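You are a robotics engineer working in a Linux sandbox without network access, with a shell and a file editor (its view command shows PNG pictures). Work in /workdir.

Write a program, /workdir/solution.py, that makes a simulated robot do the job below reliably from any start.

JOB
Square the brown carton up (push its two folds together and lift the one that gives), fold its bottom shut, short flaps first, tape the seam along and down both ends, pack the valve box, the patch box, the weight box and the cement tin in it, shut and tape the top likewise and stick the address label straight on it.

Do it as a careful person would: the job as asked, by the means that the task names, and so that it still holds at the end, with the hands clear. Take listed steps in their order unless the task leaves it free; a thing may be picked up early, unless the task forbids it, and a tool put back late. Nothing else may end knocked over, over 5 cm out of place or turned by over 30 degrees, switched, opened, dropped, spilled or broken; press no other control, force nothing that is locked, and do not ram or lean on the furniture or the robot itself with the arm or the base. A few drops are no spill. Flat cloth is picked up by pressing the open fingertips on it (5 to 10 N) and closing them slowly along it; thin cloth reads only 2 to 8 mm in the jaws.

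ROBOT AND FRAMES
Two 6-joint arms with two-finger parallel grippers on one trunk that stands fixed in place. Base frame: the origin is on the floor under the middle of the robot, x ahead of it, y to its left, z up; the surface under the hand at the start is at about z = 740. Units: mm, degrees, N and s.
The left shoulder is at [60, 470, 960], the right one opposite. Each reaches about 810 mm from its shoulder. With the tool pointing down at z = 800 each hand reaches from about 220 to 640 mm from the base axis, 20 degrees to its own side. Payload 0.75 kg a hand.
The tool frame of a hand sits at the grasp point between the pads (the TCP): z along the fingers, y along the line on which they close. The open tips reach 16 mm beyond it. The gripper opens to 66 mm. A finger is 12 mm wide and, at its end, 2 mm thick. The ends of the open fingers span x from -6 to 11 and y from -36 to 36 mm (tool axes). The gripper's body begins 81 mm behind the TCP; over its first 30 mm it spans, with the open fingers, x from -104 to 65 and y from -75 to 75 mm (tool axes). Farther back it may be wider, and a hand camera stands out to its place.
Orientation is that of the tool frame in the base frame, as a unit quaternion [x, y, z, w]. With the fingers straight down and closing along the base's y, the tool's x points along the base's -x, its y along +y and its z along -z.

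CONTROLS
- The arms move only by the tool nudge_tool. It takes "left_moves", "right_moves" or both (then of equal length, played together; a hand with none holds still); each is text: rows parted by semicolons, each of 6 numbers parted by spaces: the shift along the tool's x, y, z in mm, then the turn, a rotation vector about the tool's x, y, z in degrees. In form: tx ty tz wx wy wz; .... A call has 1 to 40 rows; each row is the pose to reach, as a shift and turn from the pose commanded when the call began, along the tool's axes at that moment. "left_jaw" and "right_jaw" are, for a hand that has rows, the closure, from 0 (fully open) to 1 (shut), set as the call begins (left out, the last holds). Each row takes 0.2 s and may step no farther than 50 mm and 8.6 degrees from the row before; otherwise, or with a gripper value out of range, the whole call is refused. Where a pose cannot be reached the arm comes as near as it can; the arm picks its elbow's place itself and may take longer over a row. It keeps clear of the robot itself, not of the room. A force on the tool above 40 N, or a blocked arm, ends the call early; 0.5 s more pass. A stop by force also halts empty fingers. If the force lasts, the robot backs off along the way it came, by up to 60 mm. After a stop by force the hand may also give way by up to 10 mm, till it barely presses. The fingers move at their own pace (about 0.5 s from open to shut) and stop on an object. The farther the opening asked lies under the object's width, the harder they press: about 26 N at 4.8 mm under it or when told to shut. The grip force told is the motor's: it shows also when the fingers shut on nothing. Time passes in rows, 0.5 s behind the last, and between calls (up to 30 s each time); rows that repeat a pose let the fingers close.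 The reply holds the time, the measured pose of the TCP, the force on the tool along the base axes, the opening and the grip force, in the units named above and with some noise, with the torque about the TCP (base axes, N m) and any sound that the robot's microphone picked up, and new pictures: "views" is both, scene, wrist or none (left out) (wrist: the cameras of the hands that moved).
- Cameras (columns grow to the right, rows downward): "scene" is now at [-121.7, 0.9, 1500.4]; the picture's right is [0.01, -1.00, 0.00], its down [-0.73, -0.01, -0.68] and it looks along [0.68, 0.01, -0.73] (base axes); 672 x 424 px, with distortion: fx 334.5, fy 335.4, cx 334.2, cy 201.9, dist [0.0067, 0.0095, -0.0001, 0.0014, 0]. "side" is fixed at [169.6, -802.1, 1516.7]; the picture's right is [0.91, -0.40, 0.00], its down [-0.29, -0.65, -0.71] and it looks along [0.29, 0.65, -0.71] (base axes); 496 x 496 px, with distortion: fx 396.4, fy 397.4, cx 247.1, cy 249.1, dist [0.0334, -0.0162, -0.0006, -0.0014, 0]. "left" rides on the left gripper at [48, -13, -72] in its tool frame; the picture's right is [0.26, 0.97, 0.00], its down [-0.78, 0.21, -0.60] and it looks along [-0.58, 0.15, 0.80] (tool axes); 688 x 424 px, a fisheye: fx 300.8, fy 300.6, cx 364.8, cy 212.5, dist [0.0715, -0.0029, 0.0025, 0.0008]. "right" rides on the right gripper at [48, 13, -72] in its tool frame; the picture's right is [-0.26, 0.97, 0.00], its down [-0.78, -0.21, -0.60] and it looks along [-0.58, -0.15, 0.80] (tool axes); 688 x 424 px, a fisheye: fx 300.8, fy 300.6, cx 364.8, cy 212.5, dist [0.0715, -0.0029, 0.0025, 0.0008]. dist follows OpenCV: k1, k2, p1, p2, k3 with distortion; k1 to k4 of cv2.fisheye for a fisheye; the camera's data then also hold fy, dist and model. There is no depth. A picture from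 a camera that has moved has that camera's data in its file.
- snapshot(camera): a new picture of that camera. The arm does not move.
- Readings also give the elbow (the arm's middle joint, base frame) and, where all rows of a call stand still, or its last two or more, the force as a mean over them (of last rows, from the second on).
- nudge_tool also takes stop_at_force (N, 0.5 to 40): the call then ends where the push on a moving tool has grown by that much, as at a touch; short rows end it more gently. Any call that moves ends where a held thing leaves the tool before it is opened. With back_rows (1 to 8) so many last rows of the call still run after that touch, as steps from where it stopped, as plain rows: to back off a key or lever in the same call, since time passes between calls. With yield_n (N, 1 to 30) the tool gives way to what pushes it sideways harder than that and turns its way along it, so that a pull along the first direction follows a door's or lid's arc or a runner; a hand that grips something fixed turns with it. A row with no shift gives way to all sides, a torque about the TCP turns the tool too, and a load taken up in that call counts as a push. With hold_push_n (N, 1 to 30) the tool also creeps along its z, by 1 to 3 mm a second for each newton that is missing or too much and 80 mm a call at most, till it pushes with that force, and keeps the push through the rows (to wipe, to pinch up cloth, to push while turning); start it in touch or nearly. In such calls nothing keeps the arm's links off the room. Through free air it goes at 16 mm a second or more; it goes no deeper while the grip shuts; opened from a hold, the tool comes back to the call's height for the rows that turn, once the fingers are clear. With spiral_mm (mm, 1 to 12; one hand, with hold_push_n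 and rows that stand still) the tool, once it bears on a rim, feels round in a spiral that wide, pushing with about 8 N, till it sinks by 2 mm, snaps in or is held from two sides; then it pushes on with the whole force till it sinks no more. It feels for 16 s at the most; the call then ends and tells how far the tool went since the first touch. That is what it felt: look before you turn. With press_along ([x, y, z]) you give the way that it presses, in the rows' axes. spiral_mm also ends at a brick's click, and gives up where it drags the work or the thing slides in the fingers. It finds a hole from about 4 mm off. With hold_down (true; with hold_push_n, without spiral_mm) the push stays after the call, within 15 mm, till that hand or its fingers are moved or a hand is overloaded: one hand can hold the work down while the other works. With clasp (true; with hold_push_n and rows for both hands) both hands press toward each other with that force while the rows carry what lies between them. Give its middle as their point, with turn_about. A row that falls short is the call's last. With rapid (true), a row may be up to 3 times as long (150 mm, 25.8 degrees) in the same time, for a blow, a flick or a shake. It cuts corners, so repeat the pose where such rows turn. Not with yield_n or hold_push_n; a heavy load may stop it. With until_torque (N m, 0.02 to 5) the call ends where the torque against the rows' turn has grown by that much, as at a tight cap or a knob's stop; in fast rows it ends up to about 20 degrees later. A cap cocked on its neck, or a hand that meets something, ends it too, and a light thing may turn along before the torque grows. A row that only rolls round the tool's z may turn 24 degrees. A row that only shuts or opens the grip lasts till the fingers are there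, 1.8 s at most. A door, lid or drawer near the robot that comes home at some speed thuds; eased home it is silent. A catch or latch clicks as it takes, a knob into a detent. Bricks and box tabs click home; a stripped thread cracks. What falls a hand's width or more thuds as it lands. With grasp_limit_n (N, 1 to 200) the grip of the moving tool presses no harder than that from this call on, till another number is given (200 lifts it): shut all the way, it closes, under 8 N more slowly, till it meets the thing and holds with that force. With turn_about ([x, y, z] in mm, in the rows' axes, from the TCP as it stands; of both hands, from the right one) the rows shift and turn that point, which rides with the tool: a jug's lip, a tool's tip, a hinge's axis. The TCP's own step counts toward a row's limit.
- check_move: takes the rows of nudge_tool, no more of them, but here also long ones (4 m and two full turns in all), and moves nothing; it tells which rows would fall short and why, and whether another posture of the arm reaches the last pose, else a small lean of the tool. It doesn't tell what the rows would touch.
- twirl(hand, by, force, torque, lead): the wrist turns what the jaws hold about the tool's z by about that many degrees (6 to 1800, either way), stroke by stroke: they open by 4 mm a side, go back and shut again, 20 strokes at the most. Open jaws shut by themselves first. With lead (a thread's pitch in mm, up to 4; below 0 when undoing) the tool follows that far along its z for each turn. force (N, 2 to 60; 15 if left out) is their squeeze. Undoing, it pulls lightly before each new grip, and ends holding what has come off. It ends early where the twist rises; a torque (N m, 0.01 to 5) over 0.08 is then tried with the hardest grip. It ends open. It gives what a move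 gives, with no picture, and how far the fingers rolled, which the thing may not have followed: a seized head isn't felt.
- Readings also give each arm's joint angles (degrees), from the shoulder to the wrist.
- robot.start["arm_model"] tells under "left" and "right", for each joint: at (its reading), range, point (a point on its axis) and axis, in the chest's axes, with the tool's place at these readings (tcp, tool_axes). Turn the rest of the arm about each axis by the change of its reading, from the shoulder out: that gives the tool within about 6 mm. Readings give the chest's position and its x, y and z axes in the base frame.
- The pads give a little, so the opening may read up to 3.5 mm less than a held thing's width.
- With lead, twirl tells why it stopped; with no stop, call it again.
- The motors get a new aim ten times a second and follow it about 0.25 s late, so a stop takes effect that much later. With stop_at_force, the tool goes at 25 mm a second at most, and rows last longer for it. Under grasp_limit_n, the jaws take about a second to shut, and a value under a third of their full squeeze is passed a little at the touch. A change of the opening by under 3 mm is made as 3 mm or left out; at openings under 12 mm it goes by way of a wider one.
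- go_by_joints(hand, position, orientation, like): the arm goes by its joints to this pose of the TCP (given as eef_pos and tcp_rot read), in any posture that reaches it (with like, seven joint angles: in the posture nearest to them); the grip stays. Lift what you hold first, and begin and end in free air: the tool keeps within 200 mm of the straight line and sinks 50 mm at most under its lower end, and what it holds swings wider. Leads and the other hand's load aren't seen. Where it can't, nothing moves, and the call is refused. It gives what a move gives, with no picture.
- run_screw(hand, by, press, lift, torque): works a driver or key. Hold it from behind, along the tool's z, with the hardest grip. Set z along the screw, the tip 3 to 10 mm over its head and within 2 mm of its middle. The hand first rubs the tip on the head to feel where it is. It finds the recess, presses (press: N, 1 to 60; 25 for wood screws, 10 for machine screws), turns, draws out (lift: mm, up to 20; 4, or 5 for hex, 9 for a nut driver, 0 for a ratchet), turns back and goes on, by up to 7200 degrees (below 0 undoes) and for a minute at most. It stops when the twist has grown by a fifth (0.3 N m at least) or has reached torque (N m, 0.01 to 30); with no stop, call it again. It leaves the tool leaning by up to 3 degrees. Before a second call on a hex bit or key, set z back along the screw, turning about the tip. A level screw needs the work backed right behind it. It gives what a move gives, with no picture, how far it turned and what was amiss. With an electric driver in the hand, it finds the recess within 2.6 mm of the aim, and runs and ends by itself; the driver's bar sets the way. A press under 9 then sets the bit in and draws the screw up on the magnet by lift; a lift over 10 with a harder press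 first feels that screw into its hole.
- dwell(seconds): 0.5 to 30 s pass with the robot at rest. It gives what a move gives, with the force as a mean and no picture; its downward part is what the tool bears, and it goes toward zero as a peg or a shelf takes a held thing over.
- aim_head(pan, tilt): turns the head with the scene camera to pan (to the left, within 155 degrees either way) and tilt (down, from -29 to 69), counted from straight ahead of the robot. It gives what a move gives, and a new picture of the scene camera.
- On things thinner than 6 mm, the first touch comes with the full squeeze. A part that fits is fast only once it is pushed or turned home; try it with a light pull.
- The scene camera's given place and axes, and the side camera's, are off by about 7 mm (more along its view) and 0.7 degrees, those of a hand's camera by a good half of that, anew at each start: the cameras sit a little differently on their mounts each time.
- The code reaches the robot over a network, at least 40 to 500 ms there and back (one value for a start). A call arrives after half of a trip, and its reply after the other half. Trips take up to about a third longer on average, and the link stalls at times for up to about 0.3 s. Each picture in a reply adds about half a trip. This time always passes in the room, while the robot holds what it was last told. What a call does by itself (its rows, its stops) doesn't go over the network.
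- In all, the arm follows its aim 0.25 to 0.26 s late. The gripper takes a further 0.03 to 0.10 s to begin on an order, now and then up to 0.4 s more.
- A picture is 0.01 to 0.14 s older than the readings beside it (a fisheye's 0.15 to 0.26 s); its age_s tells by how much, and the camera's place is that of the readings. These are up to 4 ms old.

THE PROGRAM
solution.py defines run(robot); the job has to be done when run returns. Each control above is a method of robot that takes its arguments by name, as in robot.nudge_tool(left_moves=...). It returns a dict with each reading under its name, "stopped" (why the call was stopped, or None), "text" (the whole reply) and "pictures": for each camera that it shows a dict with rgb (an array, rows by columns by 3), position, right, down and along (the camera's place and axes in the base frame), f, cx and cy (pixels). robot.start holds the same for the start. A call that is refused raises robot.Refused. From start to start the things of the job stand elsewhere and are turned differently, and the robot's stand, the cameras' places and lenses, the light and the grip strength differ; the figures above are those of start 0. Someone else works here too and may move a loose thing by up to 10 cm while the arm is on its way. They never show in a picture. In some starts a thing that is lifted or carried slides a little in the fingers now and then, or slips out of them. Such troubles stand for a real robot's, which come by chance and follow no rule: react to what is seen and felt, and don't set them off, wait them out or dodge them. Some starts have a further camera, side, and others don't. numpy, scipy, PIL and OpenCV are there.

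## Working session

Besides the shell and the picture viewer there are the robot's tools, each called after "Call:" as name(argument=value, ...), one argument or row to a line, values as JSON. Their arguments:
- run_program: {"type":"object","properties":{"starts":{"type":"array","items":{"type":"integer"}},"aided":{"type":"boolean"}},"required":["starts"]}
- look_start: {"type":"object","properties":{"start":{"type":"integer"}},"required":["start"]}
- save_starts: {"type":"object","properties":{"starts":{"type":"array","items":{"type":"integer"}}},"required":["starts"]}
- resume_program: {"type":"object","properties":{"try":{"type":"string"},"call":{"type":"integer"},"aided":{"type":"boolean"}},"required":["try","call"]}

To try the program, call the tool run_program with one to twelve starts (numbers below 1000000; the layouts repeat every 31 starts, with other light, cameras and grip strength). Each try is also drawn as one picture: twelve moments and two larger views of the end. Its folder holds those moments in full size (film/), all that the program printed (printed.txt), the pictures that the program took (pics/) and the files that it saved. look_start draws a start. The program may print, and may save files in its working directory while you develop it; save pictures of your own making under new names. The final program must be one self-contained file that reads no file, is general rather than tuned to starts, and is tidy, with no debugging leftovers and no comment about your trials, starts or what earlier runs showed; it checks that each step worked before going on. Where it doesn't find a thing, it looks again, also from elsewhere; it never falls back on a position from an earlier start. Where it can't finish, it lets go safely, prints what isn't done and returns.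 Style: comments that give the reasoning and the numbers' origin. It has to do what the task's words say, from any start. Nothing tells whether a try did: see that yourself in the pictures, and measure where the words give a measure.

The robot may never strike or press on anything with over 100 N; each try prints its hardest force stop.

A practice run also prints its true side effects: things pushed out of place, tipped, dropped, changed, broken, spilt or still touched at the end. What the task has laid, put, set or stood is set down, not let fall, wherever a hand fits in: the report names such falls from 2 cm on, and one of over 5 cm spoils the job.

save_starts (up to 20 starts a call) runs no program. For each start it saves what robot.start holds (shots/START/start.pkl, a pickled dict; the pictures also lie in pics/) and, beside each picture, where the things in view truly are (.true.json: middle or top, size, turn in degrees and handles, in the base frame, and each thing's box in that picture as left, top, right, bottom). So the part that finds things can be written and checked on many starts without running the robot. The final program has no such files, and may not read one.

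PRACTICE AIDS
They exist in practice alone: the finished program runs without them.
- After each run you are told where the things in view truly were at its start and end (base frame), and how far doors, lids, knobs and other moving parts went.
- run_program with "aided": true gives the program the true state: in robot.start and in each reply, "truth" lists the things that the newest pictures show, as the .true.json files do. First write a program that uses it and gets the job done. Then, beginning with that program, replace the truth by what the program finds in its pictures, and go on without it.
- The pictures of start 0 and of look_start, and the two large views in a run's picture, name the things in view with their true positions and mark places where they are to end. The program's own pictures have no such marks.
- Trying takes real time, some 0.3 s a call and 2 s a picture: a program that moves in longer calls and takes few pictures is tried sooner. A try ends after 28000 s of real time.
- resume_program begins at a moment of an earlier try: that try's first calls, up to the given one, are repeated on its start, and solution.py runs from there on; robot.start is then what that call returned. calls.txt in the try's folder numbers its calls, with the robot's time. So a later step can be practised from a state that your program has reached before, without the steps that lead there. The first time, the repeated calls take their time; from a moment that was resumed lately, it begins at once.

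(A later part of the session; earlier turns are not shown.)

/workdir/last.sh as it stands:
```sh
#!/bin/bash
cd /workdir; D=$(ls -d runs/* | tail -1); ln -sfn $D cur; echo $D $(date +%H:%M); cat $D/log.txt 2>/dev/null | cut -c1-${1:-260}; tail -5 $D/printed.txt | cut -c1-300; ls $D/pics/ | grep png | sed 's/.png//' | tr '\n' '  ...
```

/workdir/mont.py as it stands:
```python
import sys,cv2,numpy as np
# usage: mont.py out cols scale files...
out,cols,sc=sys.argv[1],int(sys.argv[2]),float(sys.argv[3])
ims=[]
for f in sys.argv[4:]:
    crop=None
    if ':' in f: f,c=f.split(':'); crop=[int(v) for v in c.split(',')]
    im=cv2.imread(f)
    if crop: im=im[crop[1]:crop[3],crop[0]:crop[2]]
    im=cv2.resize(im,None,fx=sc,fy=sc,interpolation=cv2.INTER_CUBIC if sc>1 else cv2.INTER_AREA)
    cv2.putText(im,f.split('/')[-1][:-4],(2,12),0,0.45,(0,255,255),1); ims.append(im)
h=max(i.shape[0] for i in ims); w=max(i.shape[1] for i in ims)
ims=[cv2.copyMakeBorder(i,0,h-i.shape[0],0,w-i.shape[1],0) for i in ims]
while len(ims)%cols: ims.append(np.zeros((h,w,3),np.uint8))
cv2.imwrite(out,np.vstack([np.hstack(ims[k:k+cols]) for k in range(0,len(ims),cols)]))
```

Call:
resume_program(
  try="049_start8",
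  call=201,
  aided=true,
)

```text
start 8: the program ran to its end; ended at 377 s after 45 calls; force stops 0; side effects: depot carton back bottom is still touched; depot gun is still touched; picture: runs/062_start8/film.png
truly, at the start (base frame, mm): brown carton middle [393.0, -13.0, 742.0], turned -90.0 degrees; valve box middle [305.0, 192.0, 761.0], turned -29.0 degrees; brown carton inside top [349.0, -13.0, 828.0], turned -90.0 degrees; patch box middle [346.0, 364.0, 756.0], turned -57.0 degrees; weight box middle [446.0, 322.0, 757.0], turned -13.0 degrees; cement tin middle [467.0, 173.0, 766.0], turned -117.0 degrees; address label middle [568.0, 277.0, 815.0], turned -107.0 degrees; brown carton left wall middle [394.0, 22.0, 749.0], turned to 2.0 degrees (shut 90.0, open 0.0); brown carton left bottom flap middle [304.0, 23.0, 749.0], turned to 0.0 degrees (shut 90.0, open 0.0); brown carton front bottom flap middle [300.0, -12.0, 742.0], turned to 0.0 degrees (shut 90.0, open 0.0); brown carton left top flap middle [484.0, 21.0, 749.0], turned to 0.0 degrees (shut 90.0, open 0.0); brown carton front top flap middle [487.0, -14.0, 742.0], turned to 0.0 degrees (shut 90.0, open 0.0); brown carton back wall middle [392.0, -183.0, 752.0], turned to 178.0 degrees (shut 90.0, open 0.0); brown carton back bottom flap middle [298.0, -182.0, 752.0], turned to 0.0 degrees (shut 90.0, open 0.0); spare tape roll middle [470.0, 450.0, 764.0], turned -90.0 degrees; brown carton back top flap middle [486.0, -184.0, 752.0], turned to 0.0 degrees (shut 90.0, open 0.0)
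truly, at the end (base frame, mm): brown carton middle [323.0, -195.0, 876.0], turned -55.0 degrees; valve box middle [299.0, 193.0, 761.0], turned -28.0 degrees; brown carton inside top [394.0, -146.0, 921.0], turned -55.0 degrees; patch box middle [346.0, 364.0, 756.0], turned -57.0 degrees; weight box middle [446.0, 322.0, 757.0], turned -13.0 degrees; cement tin middle [482.0, 173.0, 766.0], turned -120.0 degrees; address label middle [568.0, 277.0, 815.0], turned -107.0 degrees; brown carton back bottom flap middle [431.0, -123.0, 927.0], turned to 90.3 degrees (shut 90.0, open 0.0); brown carton back wall middle [467.0, -98.0, 876.0], turned to 91.1 degrees (shut 90.0, open 0.0); red tape gun middle [257.0, -13.0, 1131.0], turned -106.0 degrees; brown carton left bottom flap middle [349.0, -83.0, 923.0], turned to 90.0 degrees (shut 90.0, open 0.0); brown carton front bottom flap middle [358.0, -171.0, 927.0], turned to 90.2 degrees (shut 90.0, open 0.0); brown carton left wall middle [325.0, -47.0, 876.0], turned to 88.9 degrees (shut 90.0, open 0.0); brown carton back top flap middle [465.0, -99.0, 783.0], turned to 1.8 degrees (shut 90.0, open 0.0); brown carton left top flap middle [325.0, -47.0, 787.0], turned to -0.1 degrees (shut 90.0, open 0.0); brown carton front top flap middle [323.0, -195.0, 783.0], turned to -0.1 degrees (shut 90.0, open 0.0)
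truly, parts that move: brown carton left wall turns from 90 (shut) to 0 (open) degrees: 2 at the start, 2 to 89 on the way, 88.9 at the end; brown carton left bottom flap turns from 90 (shut) to 0 (open) degrees: 0 at the start, 0 to 90 on the way, 90 at the end; brown carton front bottom flap turns from 90 (shut) to 0 (open) degrees: 0 at the start, 0 to 90.3 on the way, 90.2 at the end; brown carton left top flap turns from 90 (shut) to 0 (open) degrees: 0 at the start, -0.1 to 0 on the way, -0.1 at the end; brown carton front top flap turns from 90 (shut) to 0 (open) degrees: 0 at the start, -0.1 to 0.8 on the way, -0.1 at the end; brown carton back wall turns from 90 (shut) to 0 (open) degrees: 178 at the start, 91 to 178 on the way, 91.1 at the end; brown carton back bottom flap turns from 90 (shut) to 0 (open) degrees: 0 at the start, 0 to 90.3 on the way, 90.3 at the end; brown carton back top flap turns from 90 (shut) to 0 (open) degrees: 0 at the start, -5.5 to 1.8 on the way, 1.8 at the end
```

```bash
cd /workdir && ./last.sh 150 1 | sed 's/ l \[.*//; s/tcp in gun.*//'; python3 mont.py v/a.png 2 1.0 $(ls cur/pics/*side.png | tail -1) $(ls cur/pics/*left.png | tail -1)
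```

```text
runs/062_start8 21:35
    #202  K [ 425.2 -190.   876.1]
#203  l at [ 411.1 -171.3  942.8] err [ 3.6 -4.6 42.1] [-3.7 -2.3 -0.4] F [2.2, -9.8, 16.9] w 65.7 0.0
  #206 ['heard: rip']
   gun phi 48.3 slip 6.6 
#207 in roller [  -1.2 -119.9  -25.4] 23.8 true [  -0.6 -136.1  -42.1] K [ 425.2 -190.   876.1]
  #208 ['heard: rip, rip']
   gun phi 48.3 slip 8.2 
#209 up roller [  -1.3 -116.7    5.2] 23.8 true [  -0.8 -137.7  -15.5] K [ 425.2 -190.   876.1]
   gun phi 47.5 slip 1.1 
#213 over roller [  -0.5 -110.5   28.2] 21.8 true [  -3.6 -114.7   24.8] K [ 425.2 -190.   876.1]
  #214 ['heard: rip']
   gun phi 44.7 slip -0.3 
#215 top roller [   9.8 -111.7   14.6] 21.8 true [  -2.1 -111.8   13.8] K [ 425.2 -190.   876.1]
  #216 ['heard: rip']
   gun phi 44.8 slip -0.1 
#217 top roller [  7.5 -65.9  14.2] 21.8 true [ -4.2 -65.5  13.7] K [ 425.2 -190.   876.1]
  #218 ['heard: rip']
   enter left [ 46.1  54.9  27.8  39.   68.2 -57.1] [ 46.1  55.4  43.2  44.6  56.3 -69. ]
#222 side l at [445.  -99.8 949.3] err [ 4.9 -6.8 46.5] [-4.7 -1.9  0.7] F [18.1, -19.2, 25.3] w 0.0 17.4
  #223 ['heard: rip']
   gun phi 39.7 slip 7.6 
#224 top roller [ 4.2 33.9  2.2] 23.4 true [-21.4 -40.8  16. ] K [ 392.6 -148.5  876.1]
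  #225 ['heard: snap']
   gun phi 34.1 slip 7.0 
#226 end roller [  0.5 119.5  -6.8] 23.4 true [-45.8  54.3  16. ] K [ 392.6 -148.5  876.1]
   gun phi 33.6 slip 4.0 
#228 off roller [  0.4 154.6   1.7] 22.4 true [-49.9  98.8  17.1] K [ 392.6 -148.5  876.1]
   gun phi 29.7 slip 9.8 
#230 down roller [  2.4 145.3 -18.9] 24.1 true [-59.2  86.4  16.7] K [ 392.6 -148.5  876.1]
   gun phi 26.6 slip 9.8 
#232 press roller [  2.3 122.9 -22.5] 24.1 true [-67.7  66.8  15.1] K [ 392.6 -148.5  876.1]
   gun phi 25.5 slip 9.8 
#234 press roller [  2.5 109.9 -23.1] 24.1 true [-70.3  55.2  15.4] K [ 392.6 -148.5  876.1]
   gun phi 25.6 slip 9.7 
#236 press roller [  1.4  98.7 -23.3] 24.1 true [-69.7  43.9  15.3] K [ 392.6 -148.5  876.1]
   gun phi 19.4 slip 13.6 
#239 off roller [  0.4 134.5 -40.4] 25.1 true [-90.1  72.3  15.6] K [ 392.6 -148.5  876.1]
   gun phi 13.1 slip 13.4 
#241 tilt roller [  3.4 137.1 -44.9] 25.1 true [-96.6  64.3  16.7] K [ 385.6 -153.5  876.1]
   gun phi 16.9 slip -1.6 
#243 away roller [ -1.6 193.7 -47.8] 20.8 true [-108.7  159.3  -16.4] K [ 394.8 -146.7  876.1]
   gun phi 17.0 slip -1.4 
#245 away roller [ -1.4 205.7  42.9] 20.8 true [-109.7  169.8   74.5] K [ 394.8 -146.7  876.1]
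 
```

View /workdir/v/a.png

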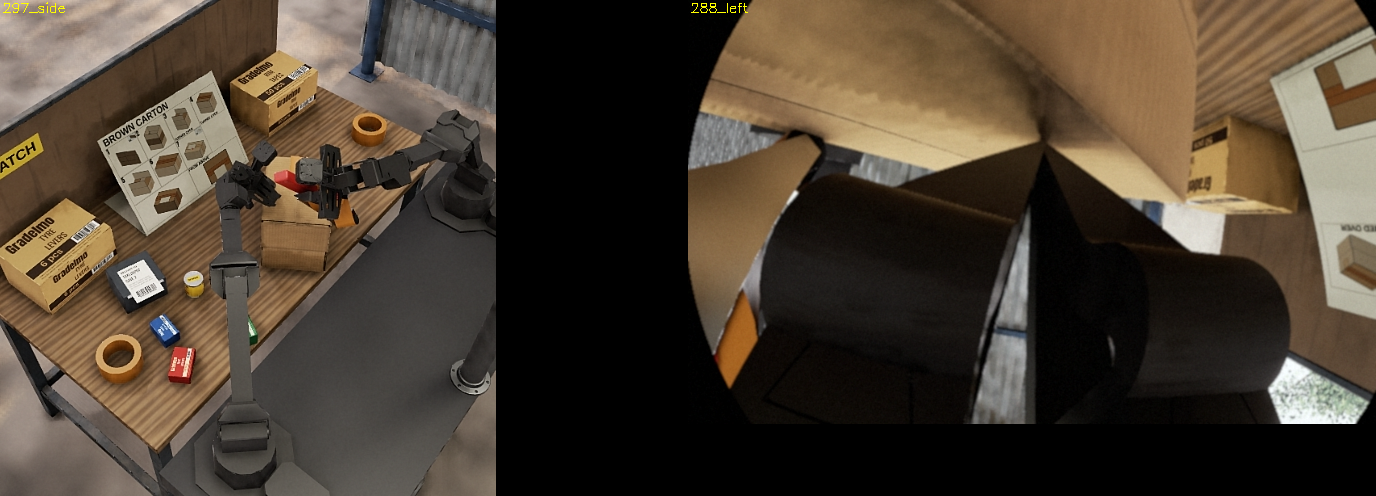

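```bash
cd /workdir && ls
```

```text
an1.py
an2.py
an3.py
an4.py
an5.py
an6.py
an7.py
an8.py
base.py
calib.py
cam.py
cur
dev.py
dry.py
exp0.py
exp1.py
exp10.py
exp11.py
exp12.py
exp13.py
exp14.py
exp15.py
exp16.py
exp17.py
exp18.py
exp19.py
exp2.py
exp20.py
exp21.py
exp22.py
exp23.py
exp24.py
exp3.py
exp4.py
exp5.py
exp6.py
exp7.py
exp8.py
exp9.py
kin.py
last.sh
lay.py
log.txt
lt.py
mk.py
mont.py
pics
runs
s1.py
s2.py
shots
solution.py
start0
v
xb.py
```

```bash
cd /workdir && cat xb.py && cat base.py && cat mk.py dry.py last.sh
```

```text
# ---- experiment helpers
LOG = open("log.txt", "w")
def log(*a):
    print(*a, file=LOG); LOG.flush()
np.set_printoptions(precision=1, suppress=True, linewidth=200)
import pickle
CAL8 = [-0.2,-0.3,0.,0.1,0.3,6.1,5.2,2.5,6.9,-0.1,0.2,0.,-1.3,0.2,-1.1,4.1,1.5,-0.7,5.5,-0.5,3.3,-0.1,-0.5,-0.4,-0.7,-5.,1.3,0.5,0.4,-0.6]
def slack(h, q):
    e, w, t = links(h, q); s = SHOULDER[h]
    out = rot(Z, MIRROR[h] * q[0])[:, 0]
    fore, hand = (e + w) / 2, w + 110 * t[:3, 2]
    g2 = ((s + e) / 2 + fore + hand - 3 * s) @ out / 1000; g3 = (fore + hand - 2 * e) @ out / 1000
    return vec(0, 1.55 * g2, 0.7 * g3, 0, 0, 0), vec(0.2, 0.62 + 0.5 * abs(g2), 0.46, 0.3, 0.3, 0.3)
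class Bot:
    def __init__(s, robot, st=None, n=0):
        s.r = robot; s.n = n - 1; s.T = {}
        s.cal = Calibration(CAL8); s.off = {h: s.cal.offsets(h) for h in (L, R)}; ZERO.update(s.off)
        s.take(robot.start)
        if st and "raw" in st:
            s.cmd, s.raw, s.side, s.bias = st["cmd"], st["raw"], st["side"], st["bias"]
            if "off" not in st: s.cmd = {h: fk(h, ik(h, s.cmd[h], s.q[h]) + s.off[h]) for h in (L, R)}
        else:
            s.cmd = {h: s.pose[h].copy() for h in (L, R)}; s.raw = dict(s.read)
            s.side = {h: np.zeros(6) for h in (L, R)}; s.bias = {h: np.zeros(6) for h in (L, R)}
            for h in (L, R): s.jump(h, s.pose[h], s.q[h])
    def jump(s, h, t, near=None):
        q = ik(h, t, s.q[h] if near is None else near); sag, db = slack(h, q)
        s.side[h] = np.clip((q - s.q[h]) / 0.3, -1, 1); s.bias[h] = np.zeros(6)
        qc = q - s.off[h] - sag + s.side[h] * db
        s.cmd[h] = t; s.raw[h] = c = fk(h, qc)
        return s.call("go_by_joints", hand=h, position=c[:3, 3].tolist(), orientation=Rotation.from_matrix(c[:3, :3]).as_quat().tolist(), like=np.insert(qc, 2, 0).tolist())
    def take(s, o):
        s.o = {**getattr(s, "o", {}), **o}; s.n += 1
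        if L + "_eef_pos" in o:
            s.read = {h: pose(o[h + "_eef_pos"], Rotation.from_quat(o[h + "_tcp_rot"]).as_matrix()) for h in (L, R)}
            s.q = {h: np.delete(np.array(o[h + "_joint angles"], float), 2) + s.off[h] for h in (L, R)}
            s.pose = {h: fk(h, s.q[h]) for h in (L, R)}
        if o.get("pictures"):
            s.T = {t["name"]: t for t in o.get("truth", [])}; s.pics = o["pictures"]
        if hasattr(s, "cmd"):
            if o.get("stopped"):
                log("STOP", o["stopped"][:200])
                for h in (L, R):
                    s.cmd[h] = s.pose[h].copy(); s.raw[h] = s.read[h].copy(); s.bias[h] = np.zeros(6)
            pickle.dump(dict(cmd=s.cmd, raw=s.raw, side=s.side, bias=s.bias, off=s.off), open("cmd%03d.pkl" % s.n, "wb"))
            pickle.dump(({k: v for k, v in s.o.items() if k != "pictures"}, s.T), open("obs%03d.pkl" % s.n, "wb"))
            extra = [l for l in o["text"].split("\n") if not l.startswith(("t:", "left_", "right_", "chest", "head", "left joints", "right joints", "taken", "stop"))]
            if extra: log("  #%d" % s.n, extra)
        return o
    def call(s, name, **kw):
        return s.take(getattr(s.r, name)(**kw))
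    def send(s, paths, **kw):
        n = max(len(p) for p in paths.values())
        views = kw.pop("views", None)
        if views: n += 3
        raw = {}; want = {}
        for h, p in paths.items():
            p = want[h] = (list(p) + [p[-1]] * n)[:n]
            q = ik(h, s.cmd[h], s.q[h]); raw[h] = [s.raw[h]]
            if q is None: q = s.q[h]
            for k, t in enumerate(p):
                q2 = ik(h, t, q)
                assert q2 is not None and np.abs(q2 - q).max() < 70, "path %s row %d: %s -> %s at %s" % (h, k, q, q2, t[:3, 3])
                s.side[h] = np.clip(s.side[h] + (q2 - q) / 0.15, -1, 1)
                s.bias[h] = s.bias[h] * np.exp(-np.abs(q2 - q).max() / 40)
                sag, db = slack(h, q2); q = q2
                raw[h].append(fk(h, q - s.off[h] - sag + s.side[h] * db + s.bias[h]))
        rows = []
        for k in range(n):
            m = max(math.ceil(max(d / 49, r / 8.4, 1)) for d, r in (gap(raw[h][k], raw[h][k + 1]) for h in raw))
            rows += [({h: blend(raw[h][k], raw[h][k + 1], (i + 1) / m) for h in raw}, k) for i in range(m)]
        for i in range(0, len(rows), 40):
            part = rows[i:i + 40]; args = {}
            for h in paths:
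                c = inv(s.raw[h])
                args[h + "_moves"] = ";".join(" ".join("%.3f" % v for v in np.r_[(c @ r[h])[:3, 3], logr((c @ r[h])[:3, :3])]) for r, _ in part)
                s.raw[h] = part[-1][0][h]; s.cmd[h] = want[h][part[-1][1]]
            if views and i + 40 >= len(rows): args["views"] = views
            o = s.take(s.r.nudge_tool(**args, **kw))
            if o["stopped"]:
                assert "stop_at_force" in kw
                break
            assert "out of reach" not in o["text"]
        return o
    def settle(s, hands, **kw):
        for h in hands:
            e = ik(h, s.cmd[h], s.q[h]) - s.q[h]
            for j in range(6):
                if abs(e[j]) > 0.12:
                    if e[j] * s.side[h][j] > 0: s.bias[h][j] += e[j]
                    s.side[h][j] = np.sign(e[j])
        return s.send({h: [s.cmd[h]] * 2 for h in hands}, **kw)
    def line(s, a, b, mm=40, deg=8):
        d, r = gap(a, b)
        n = max(1, math.ceil(max(d / mm, r / deg)))
        return [blend(a, b, (i + 1) / n) for i in range(n)]
    def joint_path(s, h, t):
        q0 = ik(h, s.cmd[h], s.q[h]); q1 = ik(h, t, q0)
        assert q1 is not None, "no ik %s %s" % (h, t)
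        n = 2
        while True:
            p = [fk(h, q0 + (q1 - q0) * i / n) for i in range(n + 1)]
            if all(gap(a, b)[0] < 45 and gap(a, b)[1] < 8 for a, b in zip(p, p[1:])): return p[1:]
            n += 1
    def goto(s, t, **kw):
        return s.send({h: s.joint_path(h, p) for h, p in t.items()}, **kw)
    def move(s, t, mm=30, deg=6, fix=0, **kw):
        views = kw.pop("views", None)
        o = s.send({h: s.line(s.cmd[h], p, mm, deg) for h, p in t.items()}, views=None if fix else views, **kw)
        for k in range(fix):
            o = s.settle(list(t), views=views if k == fix - 1 else None)
        return o
    def jaw(s, h, mm, rows=4, **kw):
        return s.send({h: [s.cmd[h]] * rows}, **{h + "_jaw": float(np.clip(1 - mm / 66, 0, 1))}, **kw)
    def rep(s, tag="", hands=(L, R)):
        for h in hands:
            log("#%d" % s.n, tag, h[0], "at", s.pose[h][:3, 3], "err", s.pose[h][:3, 3] - s.cmd[h][:3, 3], logr(s.pose[h][:3, :3] @ s.cmd[h][:3, :3].T), "F", s.o.get(h + "_ft_force"), "w", s.o.get(h + "_grip_width"), s.o.get(h + "_finger_force"))
    def tru(s, *names):
        for n in names:
            t = s.T.get(n)
            log("   ", n, t and {k: v for k, v in t.items() if k in ("centre", "yaw", "tilt", "handles", "foot_top_z", "top")})
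    def carton(s):
        out = []
        for n, t in sorted(s.T.items()):
            if n.startswith("brown carton"):
                k = "".join(w[0] for w in n.split()[2:]) if "back" not in n else "K" + "".join(w[0] for w in n.split()[3:])
                if "now" in t: out.append("%s=%d" % (k, t["now"]) + (str([int(v) for v in t["centre"]]) if "wall" in n else ""))
                elif "centre" in t: out.append("C%s y%d t%d" % ([int(v) for v in t["centre"]], t["yaw"], t["tilt"]))
        log("    #%d carton" % s.n, " ".join(out))

CAM = {L: pose((48, -13, -72), axes((-0.58, 0.15, 0.80), vec(-0.78, 0.21, -0.60))), R: pose((48, 13, -72), axes((-0.58, -0.15, 0.80), vec(-0.78, -0.21, -0.60)))}
def look(h, eye, target, far):
    return pose(eye, axes(np.subtract(target, eye), np.array(far, float))) @ inv(CAM[h])
def down(p, yaw=0):
    return pose(p, rot(Z, yaw) @ axes(-Z, Y))
def tipat(p, z, x):
    r = axes(z, x=np.array(x, float))
    return pose(np.array(p, float) - 16 * r[:, 2], r)
def lean(deg, d):
    return -Z * math.cos(math.radians(deg)) + unit(d) * math.sin(math.radians(deg))
def state(b):
    b.call("snapshot", camera="scene")
def gun_frame(t):
    r = rot(Z, t["yaw"])
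    return pose(np.array(t["centre"]) + r @ vec(141.5, -50.5, 0), r)
def gun_grip(phi, x, z=-5):
    return pose((x, 33, z), axes(lean(phi, X), Y))
def gun_at(p, alpha, travel=-X):
    a = math.radians(alpha); t = unit(travel)
    xg = -t * math.cos(a) - Z * math.sin(a); zg = np.cross(Z, t)
    return pose(p, np.column_stack([xg, np.cross(zg, xg), zg]))

def truth_carton(T):
    """Frame of the carton (x long: right->left wall, y: front->back wall, z: bottom->top) and wall angle from the truth."""
    th = None
    for n, s in (("left", 1), ("right", 1), ("back", -1)):
        t = T.get("brown carton %s wall" % n)
        if t: th = t["now"] if s > 0 else 180 - t["now"]
    if th is None: th = 90
    c, s = math.cos(math.radians(th)), math.sin(math.radians(th))
    v = vec(-c, s, 0); n = vec(s, c, 0)
    mid = {"front": -85 * v - 1.75 * Y, "back": 85 * v + 1.75 * Y, "left": 120 * X + 1.75 * n, "right": -120 * X - 1.75 * n}
    a, b = [], []
    for k, m in mid.items():
        t = T.get("brown carton" if k == "front" else "brown carton %s wall" % k)
        if t: a.append(m); b.append(t["centre"])
        for e, sg in (("top", 1), ("bottom", -1)):
            t = T.get("brown carton %s %s flap" % (k, e))
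            if t: a.append(m + sg * Z * (51 if k in ("front", "back") else 47)); b.append(t["pivot"])
    a, b = np.array(a), np.array(b, float)
    r = Rotation.align_vectors(b - b.mean(0), a - a.mean(0))[0].as_matrix()
    return pose(b.mean(0) - r @ a.mean(0), r), th
def kt(b, tag=""):
    state(b); K, th = truth_carton(b.T)
    fl = " ".join("%s%s=%d" % (k[0] if k != "back" else "k", e[0], b.T["brown carton %s %s flap" % (k, e)]["now"]) for e in ("bottom", "top") for k in ("left", "right", "front", "back") if "brown carton %s %s flap" % (k, e) in b.T)
    log("    #%d %s K" % (b.n, tag), K[:3, 3], "l", K[:3, 0] * 10, "h", K[:3, 2] * 10, "th %.0f" % th, fl)
    return K
def clasp_poses(K, jaw, up, tilt, half, off=(0, 0, 0)):
    """Hands on the end walls; jaw: direction (carton frame) of the line of the two tips; up: side toward which the wrists are raised (and where the mount is)."""
    out = {}
    for h, s in ((L, 1), (R, -1)):
        s = s * (1 if K[1, 0] > 0 else -1)
        z = -s * X * math.cos(math.radians(abs(tilt))) - np.sign(tilt or 1) * np.array(up) * math.sin(math.radians(abs(tilt)))
        out[h] = K @ tipat(s * half * X + np.array(off, float), z, -np.array(up, float))
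    return out
def clasp2(K, mount, half, off=(0, 0, 0), tw=0, th=0):
    """Tips spread along the carton's y. mount: +-1, side (carton z) of the camera mount. tw: wrists raised toward +y, th: toward +z."""
    out = {}
    for h, s in ((L, 1), (R, -1)):
        s = s * (1 if K[1, 0] > 0 else -1)
        z = -s * X - math.tan(math.radians(tw)) * Y - math.tan(math.radians(th)) * Z
        out[h] = K @ tipat(s * half * X + np.array(off, float), z, -mount * Z)
    return out
def flap_tip(K, side, end, ang, r, gap=3.5, along=0):
    """Point on the outer face of a flap. side: outward normal of its wall (carton frame), end: +-1 (carton z)."""
    side = np.array(side, float); short = abs(side[0]) > 0.5
    hinge = side * (121.75 if short else 86.75) + end * Z * (47 if short else 51) + along * np.cross(Z, side)
    a = math.radians(ang)
    d = end * Z * math.cos(a) - side * math.sin(a); n = side * math.cos(a) + end * Z * math.sin(a)
    return at(K, hinge + r * d + gap * n)

J = lambda g: float(np.clip(1 - g / 66, 0, 1))
def top_frame(K):
    """W: middle of the upper opening at the long hinges' height; y along the seam (to the left), z up."""
    y = unit(K[:3, 0] * [1, 1, 0]); y = y * np.sign(y[1])
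    return pose(K[:3, 3] + 51 * Z, np.column_stack([np.cross(y, Z), y, Z]))
def through(b, ts, **kw):
    return b.send({h: b.line(b.cmd[h], ts[0][h]) + [t[h] for t in ts[1:]] for h in ts[0]}, **kw)
def long_pt(s, a, r, y, gp=2):
    ar = math.radians(a)
    return vec(s * (86.75 - r * math.sin(ar) + gp * math.cos(ar)), y, r * math.cos(ar) + gp * math.sin(ar))

def track(h, poses, q):
    """Joint angles along the poses from q on, or None where they break."""
    out = []
    for t in poses:
        q2 = ik(h, t, q)
        if q2 is None or np.abs(q2 - q).max() > 50: return None
        out.append(q2); q = q2
    return out
def enter(b, h, poses):
    """Go by joints to the first pose, in the posture that carries through all of them."""
    ok = [t for t in (track(h, poses, q) for q in ik_all(h, poses[0])) if t]
    assert ok, "no posture %s %s" % (h, [ik_all(h, p) for p in (poses[0], poses[-1])])
    best = min(ok, key=lambda t: np.abs(t[0] - b.q[h]).sum())
    log("   enter", h, best[0], best[-1])
    return b.jump(h, poses[0], best[0])
def grip2(phi, x, z=-5):
    return pose((x, 33, z), axes(lean(phi, X), -Y))
def gun_in_hand(b, SL=0):
    t = b.T.get("red tape gun")
    if not t: log("   no gun"); return None
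    c, h = (at(inv(b.pose[R]), p) for p in (t["centre"], t["handles"][0])); d = c - h
    phi = math.degrees(math.atan2(d[2], d[0])); slip = math.degrees(math.asin(-d[1] / norm(d))) - 10
    r = axes(lean(phi, X), -Y).T @ rot(Z, -slip * SL)
    G = pose(h - r @ vec(-235, 34, 0), r)
    log("   gun phi %.1f slip %.1f tcp in gun" % (phi, slip), inv(G)[:3, 3], "tilt", t["tilt"])
    return inv(G)
import math
import time

import cv2
import numpy as np
from scipy import ndimage
from scipy.optimize import least_squares
from scipy.spatial.transform import Rotation

L, R = "left", "right"
X, Y, Z = np.eye(3)
TABLE = 740.0
SHOULDER = {L: np.array([60.0, 470.0, 960.0]), R: np.array([60.0, -470.0, 960.0])}
MIRROR = {L: -1.0, R: 1.0}
UPPER = np.array([59.55, 0.0, 300.0])
FOREARM, WRIST = 300.0, 199.7
Q_LO = np.array([-175.0, -104, 2, -175, -105, -175])
Q_HI = np.array([175.0, 70, 178, 175, 126, 175])
ZERO = {L: np.zeros(6), R: np.zeros(6)}


def vec(*a):
    return np.array(a, float)


def unit(v):
    v = np.asarray(v, float)
    return v / np.linalg.norm(v)


def norm(v):
    return float(np.linalg.norm(v))


def rot(axis, deg):
    x, y, z = unit(axis)
    a = math.radians(deg)
    k = np.array([[0, -z, y], [z, 0, -x], [-y, x, 0]])
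    return np.eye(3) + math.sin(a) * k + (1 - math.cos(a)) * k @ k


def rotv(v):
    a = norm(v)
    return np.eye(3) if a < 1e-9 else rot(v, a)


def logr(m):
    return np.degrees(Rotation.from_matrix(m).as_rotvec())


def pose(p=(0, 0, 0), r=None):
    t = np.eye(4)
    t[:3, 3] = p
    if r is not None:
        t[:3, :3] = r
    return t


def inv(t):
    return pose(-t[:3, :3].T @ t[:3, 3], t[:3, :3].T)


def at(t, p):
    return np.asarray(p, float) @ t[:3, :3].T + t[:3, 3]


def shifted(t, d):
    return pose(t[:3, 3] + d, t[:3, :3])


def turned(t, r, about):
    return pose(about + r @ (t[:3, 3] - about), r @ t[:3, :3])


def axes(z, y=None, x=None):
    z = unit(z)
    if y is None:
        y = np.cross(z, x)
    y = unit(y - z * np.dot(y, z))
    return np.column_stack([np.cross(y, z), y, z])


def blend(a, b, s):
    return pose(a[:3, 3] * (1 - s) + b[:3, 3] * s, a[:3, :3] @ rotv(s * logr(a[:3, :3].T @ b[:3, :3])))


def gap(a, b):
    return norm(a[:3, 3] - b[:3, 3]), norm(logr(a[:3, :3].T @ b[:3, :3]))


def wrap(a, period=360.0):
    return (a + period / 2) % period - period / 2


def links(hand, q):
    m = MIRROR[hand]
    r2 = rot(Z, m * q[0]) @ rot(Y, q[1])
    r3 = r2 @ rot(Y, q[2])
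    elbow = SHOULDER[hand] + r2 @ UPPER
    wrist = elbow + r3[:, 2] * FOREARM
    r6 = r3 @ rot(Z, m * q[3]) @ rot(Y, q[4]) @ rot(Z, m * q[5])
    return elbow, wrist, pose(wrist + r6[:, 2] * WRIST, r6)


def fk(hand, q):
    return links(hand, q)[2]


def ik_all(hand, t):
    m = MIRROR[hand]
    w = t[:3, 3] - WRIST * t[:3, 2] - SHOULDER[hand]
    d, up = norm(w), norm(UPPER)
    c = (d * d - up * up - FOREARM ** 2) / (2 * up * FOREARM)
    if abs(c) > 1:
        return []
    bend = math.acos(c)
    knee = math.atan2(UPPER[0], UPPER[2])
    q1 = math.degrees(math.atan2(w[1], w[0]))
    q2 = math.degrees(math.atan2(math.hypot(w[0], w[1]), w[2]) - knee
                      - math.atan2(FOREARM * math.sin(bend), up + FOREARM * math.cos(bend)))
    q3 = math.degrees(bend + knee)
    r = (rot(Z, q1) @ rot(Y, q2 + q3)).T @ t[:3, :3]
    out = []
    for s in (1, -1):
        q5 = s * math.degrees(math.acos(np.clip(r[2, 2], -1, 1)))
        q4 = math.degrees(math.atan2(s * r[1, 2], s * r[0, 2]))
        q6 = math.degrees(math.atan2(s * r[2, 1], -s * r[2, 0]))
        q = vec(m * q1, q2, q3, m * q4, q5, m * q6)
        if np.all(q >= Q_LO + np.maximum(ZERO[hand], 0)) and np.all(q <= Q_HI + np.minimum(ZERO[hand], 0)):
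            out.append(q)
    return out


def ik(hand, t, near=None):
    qs = ik_all(hand, t)
    if not qs:
        return None
    near = vec(0, 0, 90, 0, 60, 0) if near is None else near
    return min(qs, key=lambda q: np.abs(q - near)[3:].sum())
# usage: mk.py exp.py [run call]  -> builds solution.py for an experiment, with the commanded poses at that call
import sys,pickle,glob
src=''.join(open(f).read() for f in ['base.py','cam.py','calib.py','xb.py'])
if len(sys.argv)>2:
    d=glob.glob(f'runs/{int(sys.argv[2]):03d}_*')[0]; n=int(sys.argv[3])
    c=pickle.load(open(f'{d}/cmd{n:03d}.pkl','rb'))
    src+='\nRES=dict(st=%s,n=%d)\n'%('{'+','.join('%r:{%s}'%(k,','.join('%r:np.array(%r)'%(h,t.tolist()) for h,t in v.items())) for k,v in c.items())+'}' if 'raw' in c else None,n)
    print(d,n)
else: src+='\nRES={}\n'
open('solution.py','w').write(src+open(sys.argv[1]).read())
# usage: dry.py run call : runs solution.py on an ideal kinematic mock that begins at that moment (truth frozen)
import sys,pickle,glob,os,runpy,numpy as np
exec(open('/workdir/base.py').read())
d=glob.glob(f'/workdir/runs/{int(sys.argv[1]):03d}_*')[0]; n=int(sys.argv[2])
cmd=pickle.load(open(f'{d}/cmd{n:03d}.pkl','rb'))
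cmd=cmd.get('raw',cmd)
fs=[f for f in sorted(glob.glob(f'{d}/obs*.pkl')) if int(f[-7:-4])>=n]
if fs: o,T=pickle.load(open(fs[0],'rb'))
else:
    o={}; T={'brown carton':dict(name='brown carton',centre=[385,-42,876]),'brown carton back wall':dict(name='brown carton back wall',centre=[551,-93,876],now=92),'brown carton left wall':dict(name='brown carton left wall',centre=[499,50,876],now=88),'brown carton right wall':dict(name='brown carton right wall',centre=[437,-185,876],now=88)}
class Mock:
    class Refused(Exception): pass
    def __init__(s):
        s.q={h:(np.delete(np.array(o[h+'_joint angles'],float),2) if o else ik(h,cmd[h])) for h in (L,R)}; s.start=s.reply()
    def reply(s):
        r=dict(text='taken',stopped=None,pictures={'x':0},truth=list(T.values()))
        for h in (L,R):
            s.q[h]=ik(h,cmd[h],s.q[h])
            r.update({h+'_eef_pos':cmd[h][:3,3],h+'_tcp_rot':Rotation.from_matrix(cmd[h][:3,:3]).as_quat(),h+'_joint angles':np.insert(s.q[h],2,0),h+'_ft_force':[0,0,0],h+'_grip_width':20,h+'_finger_force':0})
        return r
    def nudge_tool(s,**k):
        for h in (L,R):
            if h+'_moves' in k:
                c=cmd[h]; last=np.eye(4)
                for row in k[h+'_moves'].split(';'):
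                    v=np.array(row.split(),float); t=pose(v[:3],rotv(v[3:])); g=gap(last,t); assert g[0]<50 and g[1]<8.6,g
                    last=t; cmd[h]=c@t; s.q[h]=ik(h,cmd[h],s.q[h])
        return s.reply()
    def go_by_joints(s,hand,position,orientation,like=None):
        cmd[hand]=pose(position,Rotation.from_quat(orientation).as_matrix()); s.q[hand]=np.delete(like,2); return s.reply()
    def __getattr__(s,n): return lambda **k: s.reply()
os.makedirs('/tmp/dry',exist_ok=True); os.chdir('/tmp/dry')
try: runpy.run_path('/workdir/solution.py')['run'](Mock()); print('dry ok')
except Exception as e:
    import traceback; print([ (f.lineno,f.line[:110]) for f in traceback.extract_tb(e.__traceback__) if f.name=='run'], repr(e)[:300])
#!/bin/bash
cd /workdir; D=$(ls -d runs/* | tail -1); ln -sfn $D cur; echo $D $(date +%H:%M); cat $D/log.txt 2>/dev/null | cut -c1-${1:-260}; tail -5 $D/printed.txt | cut -c1-300; ls $D/pics/ | grep png | sed 's/.png//' | tr '\n' ' ' | tail -c ${2:-500}
```

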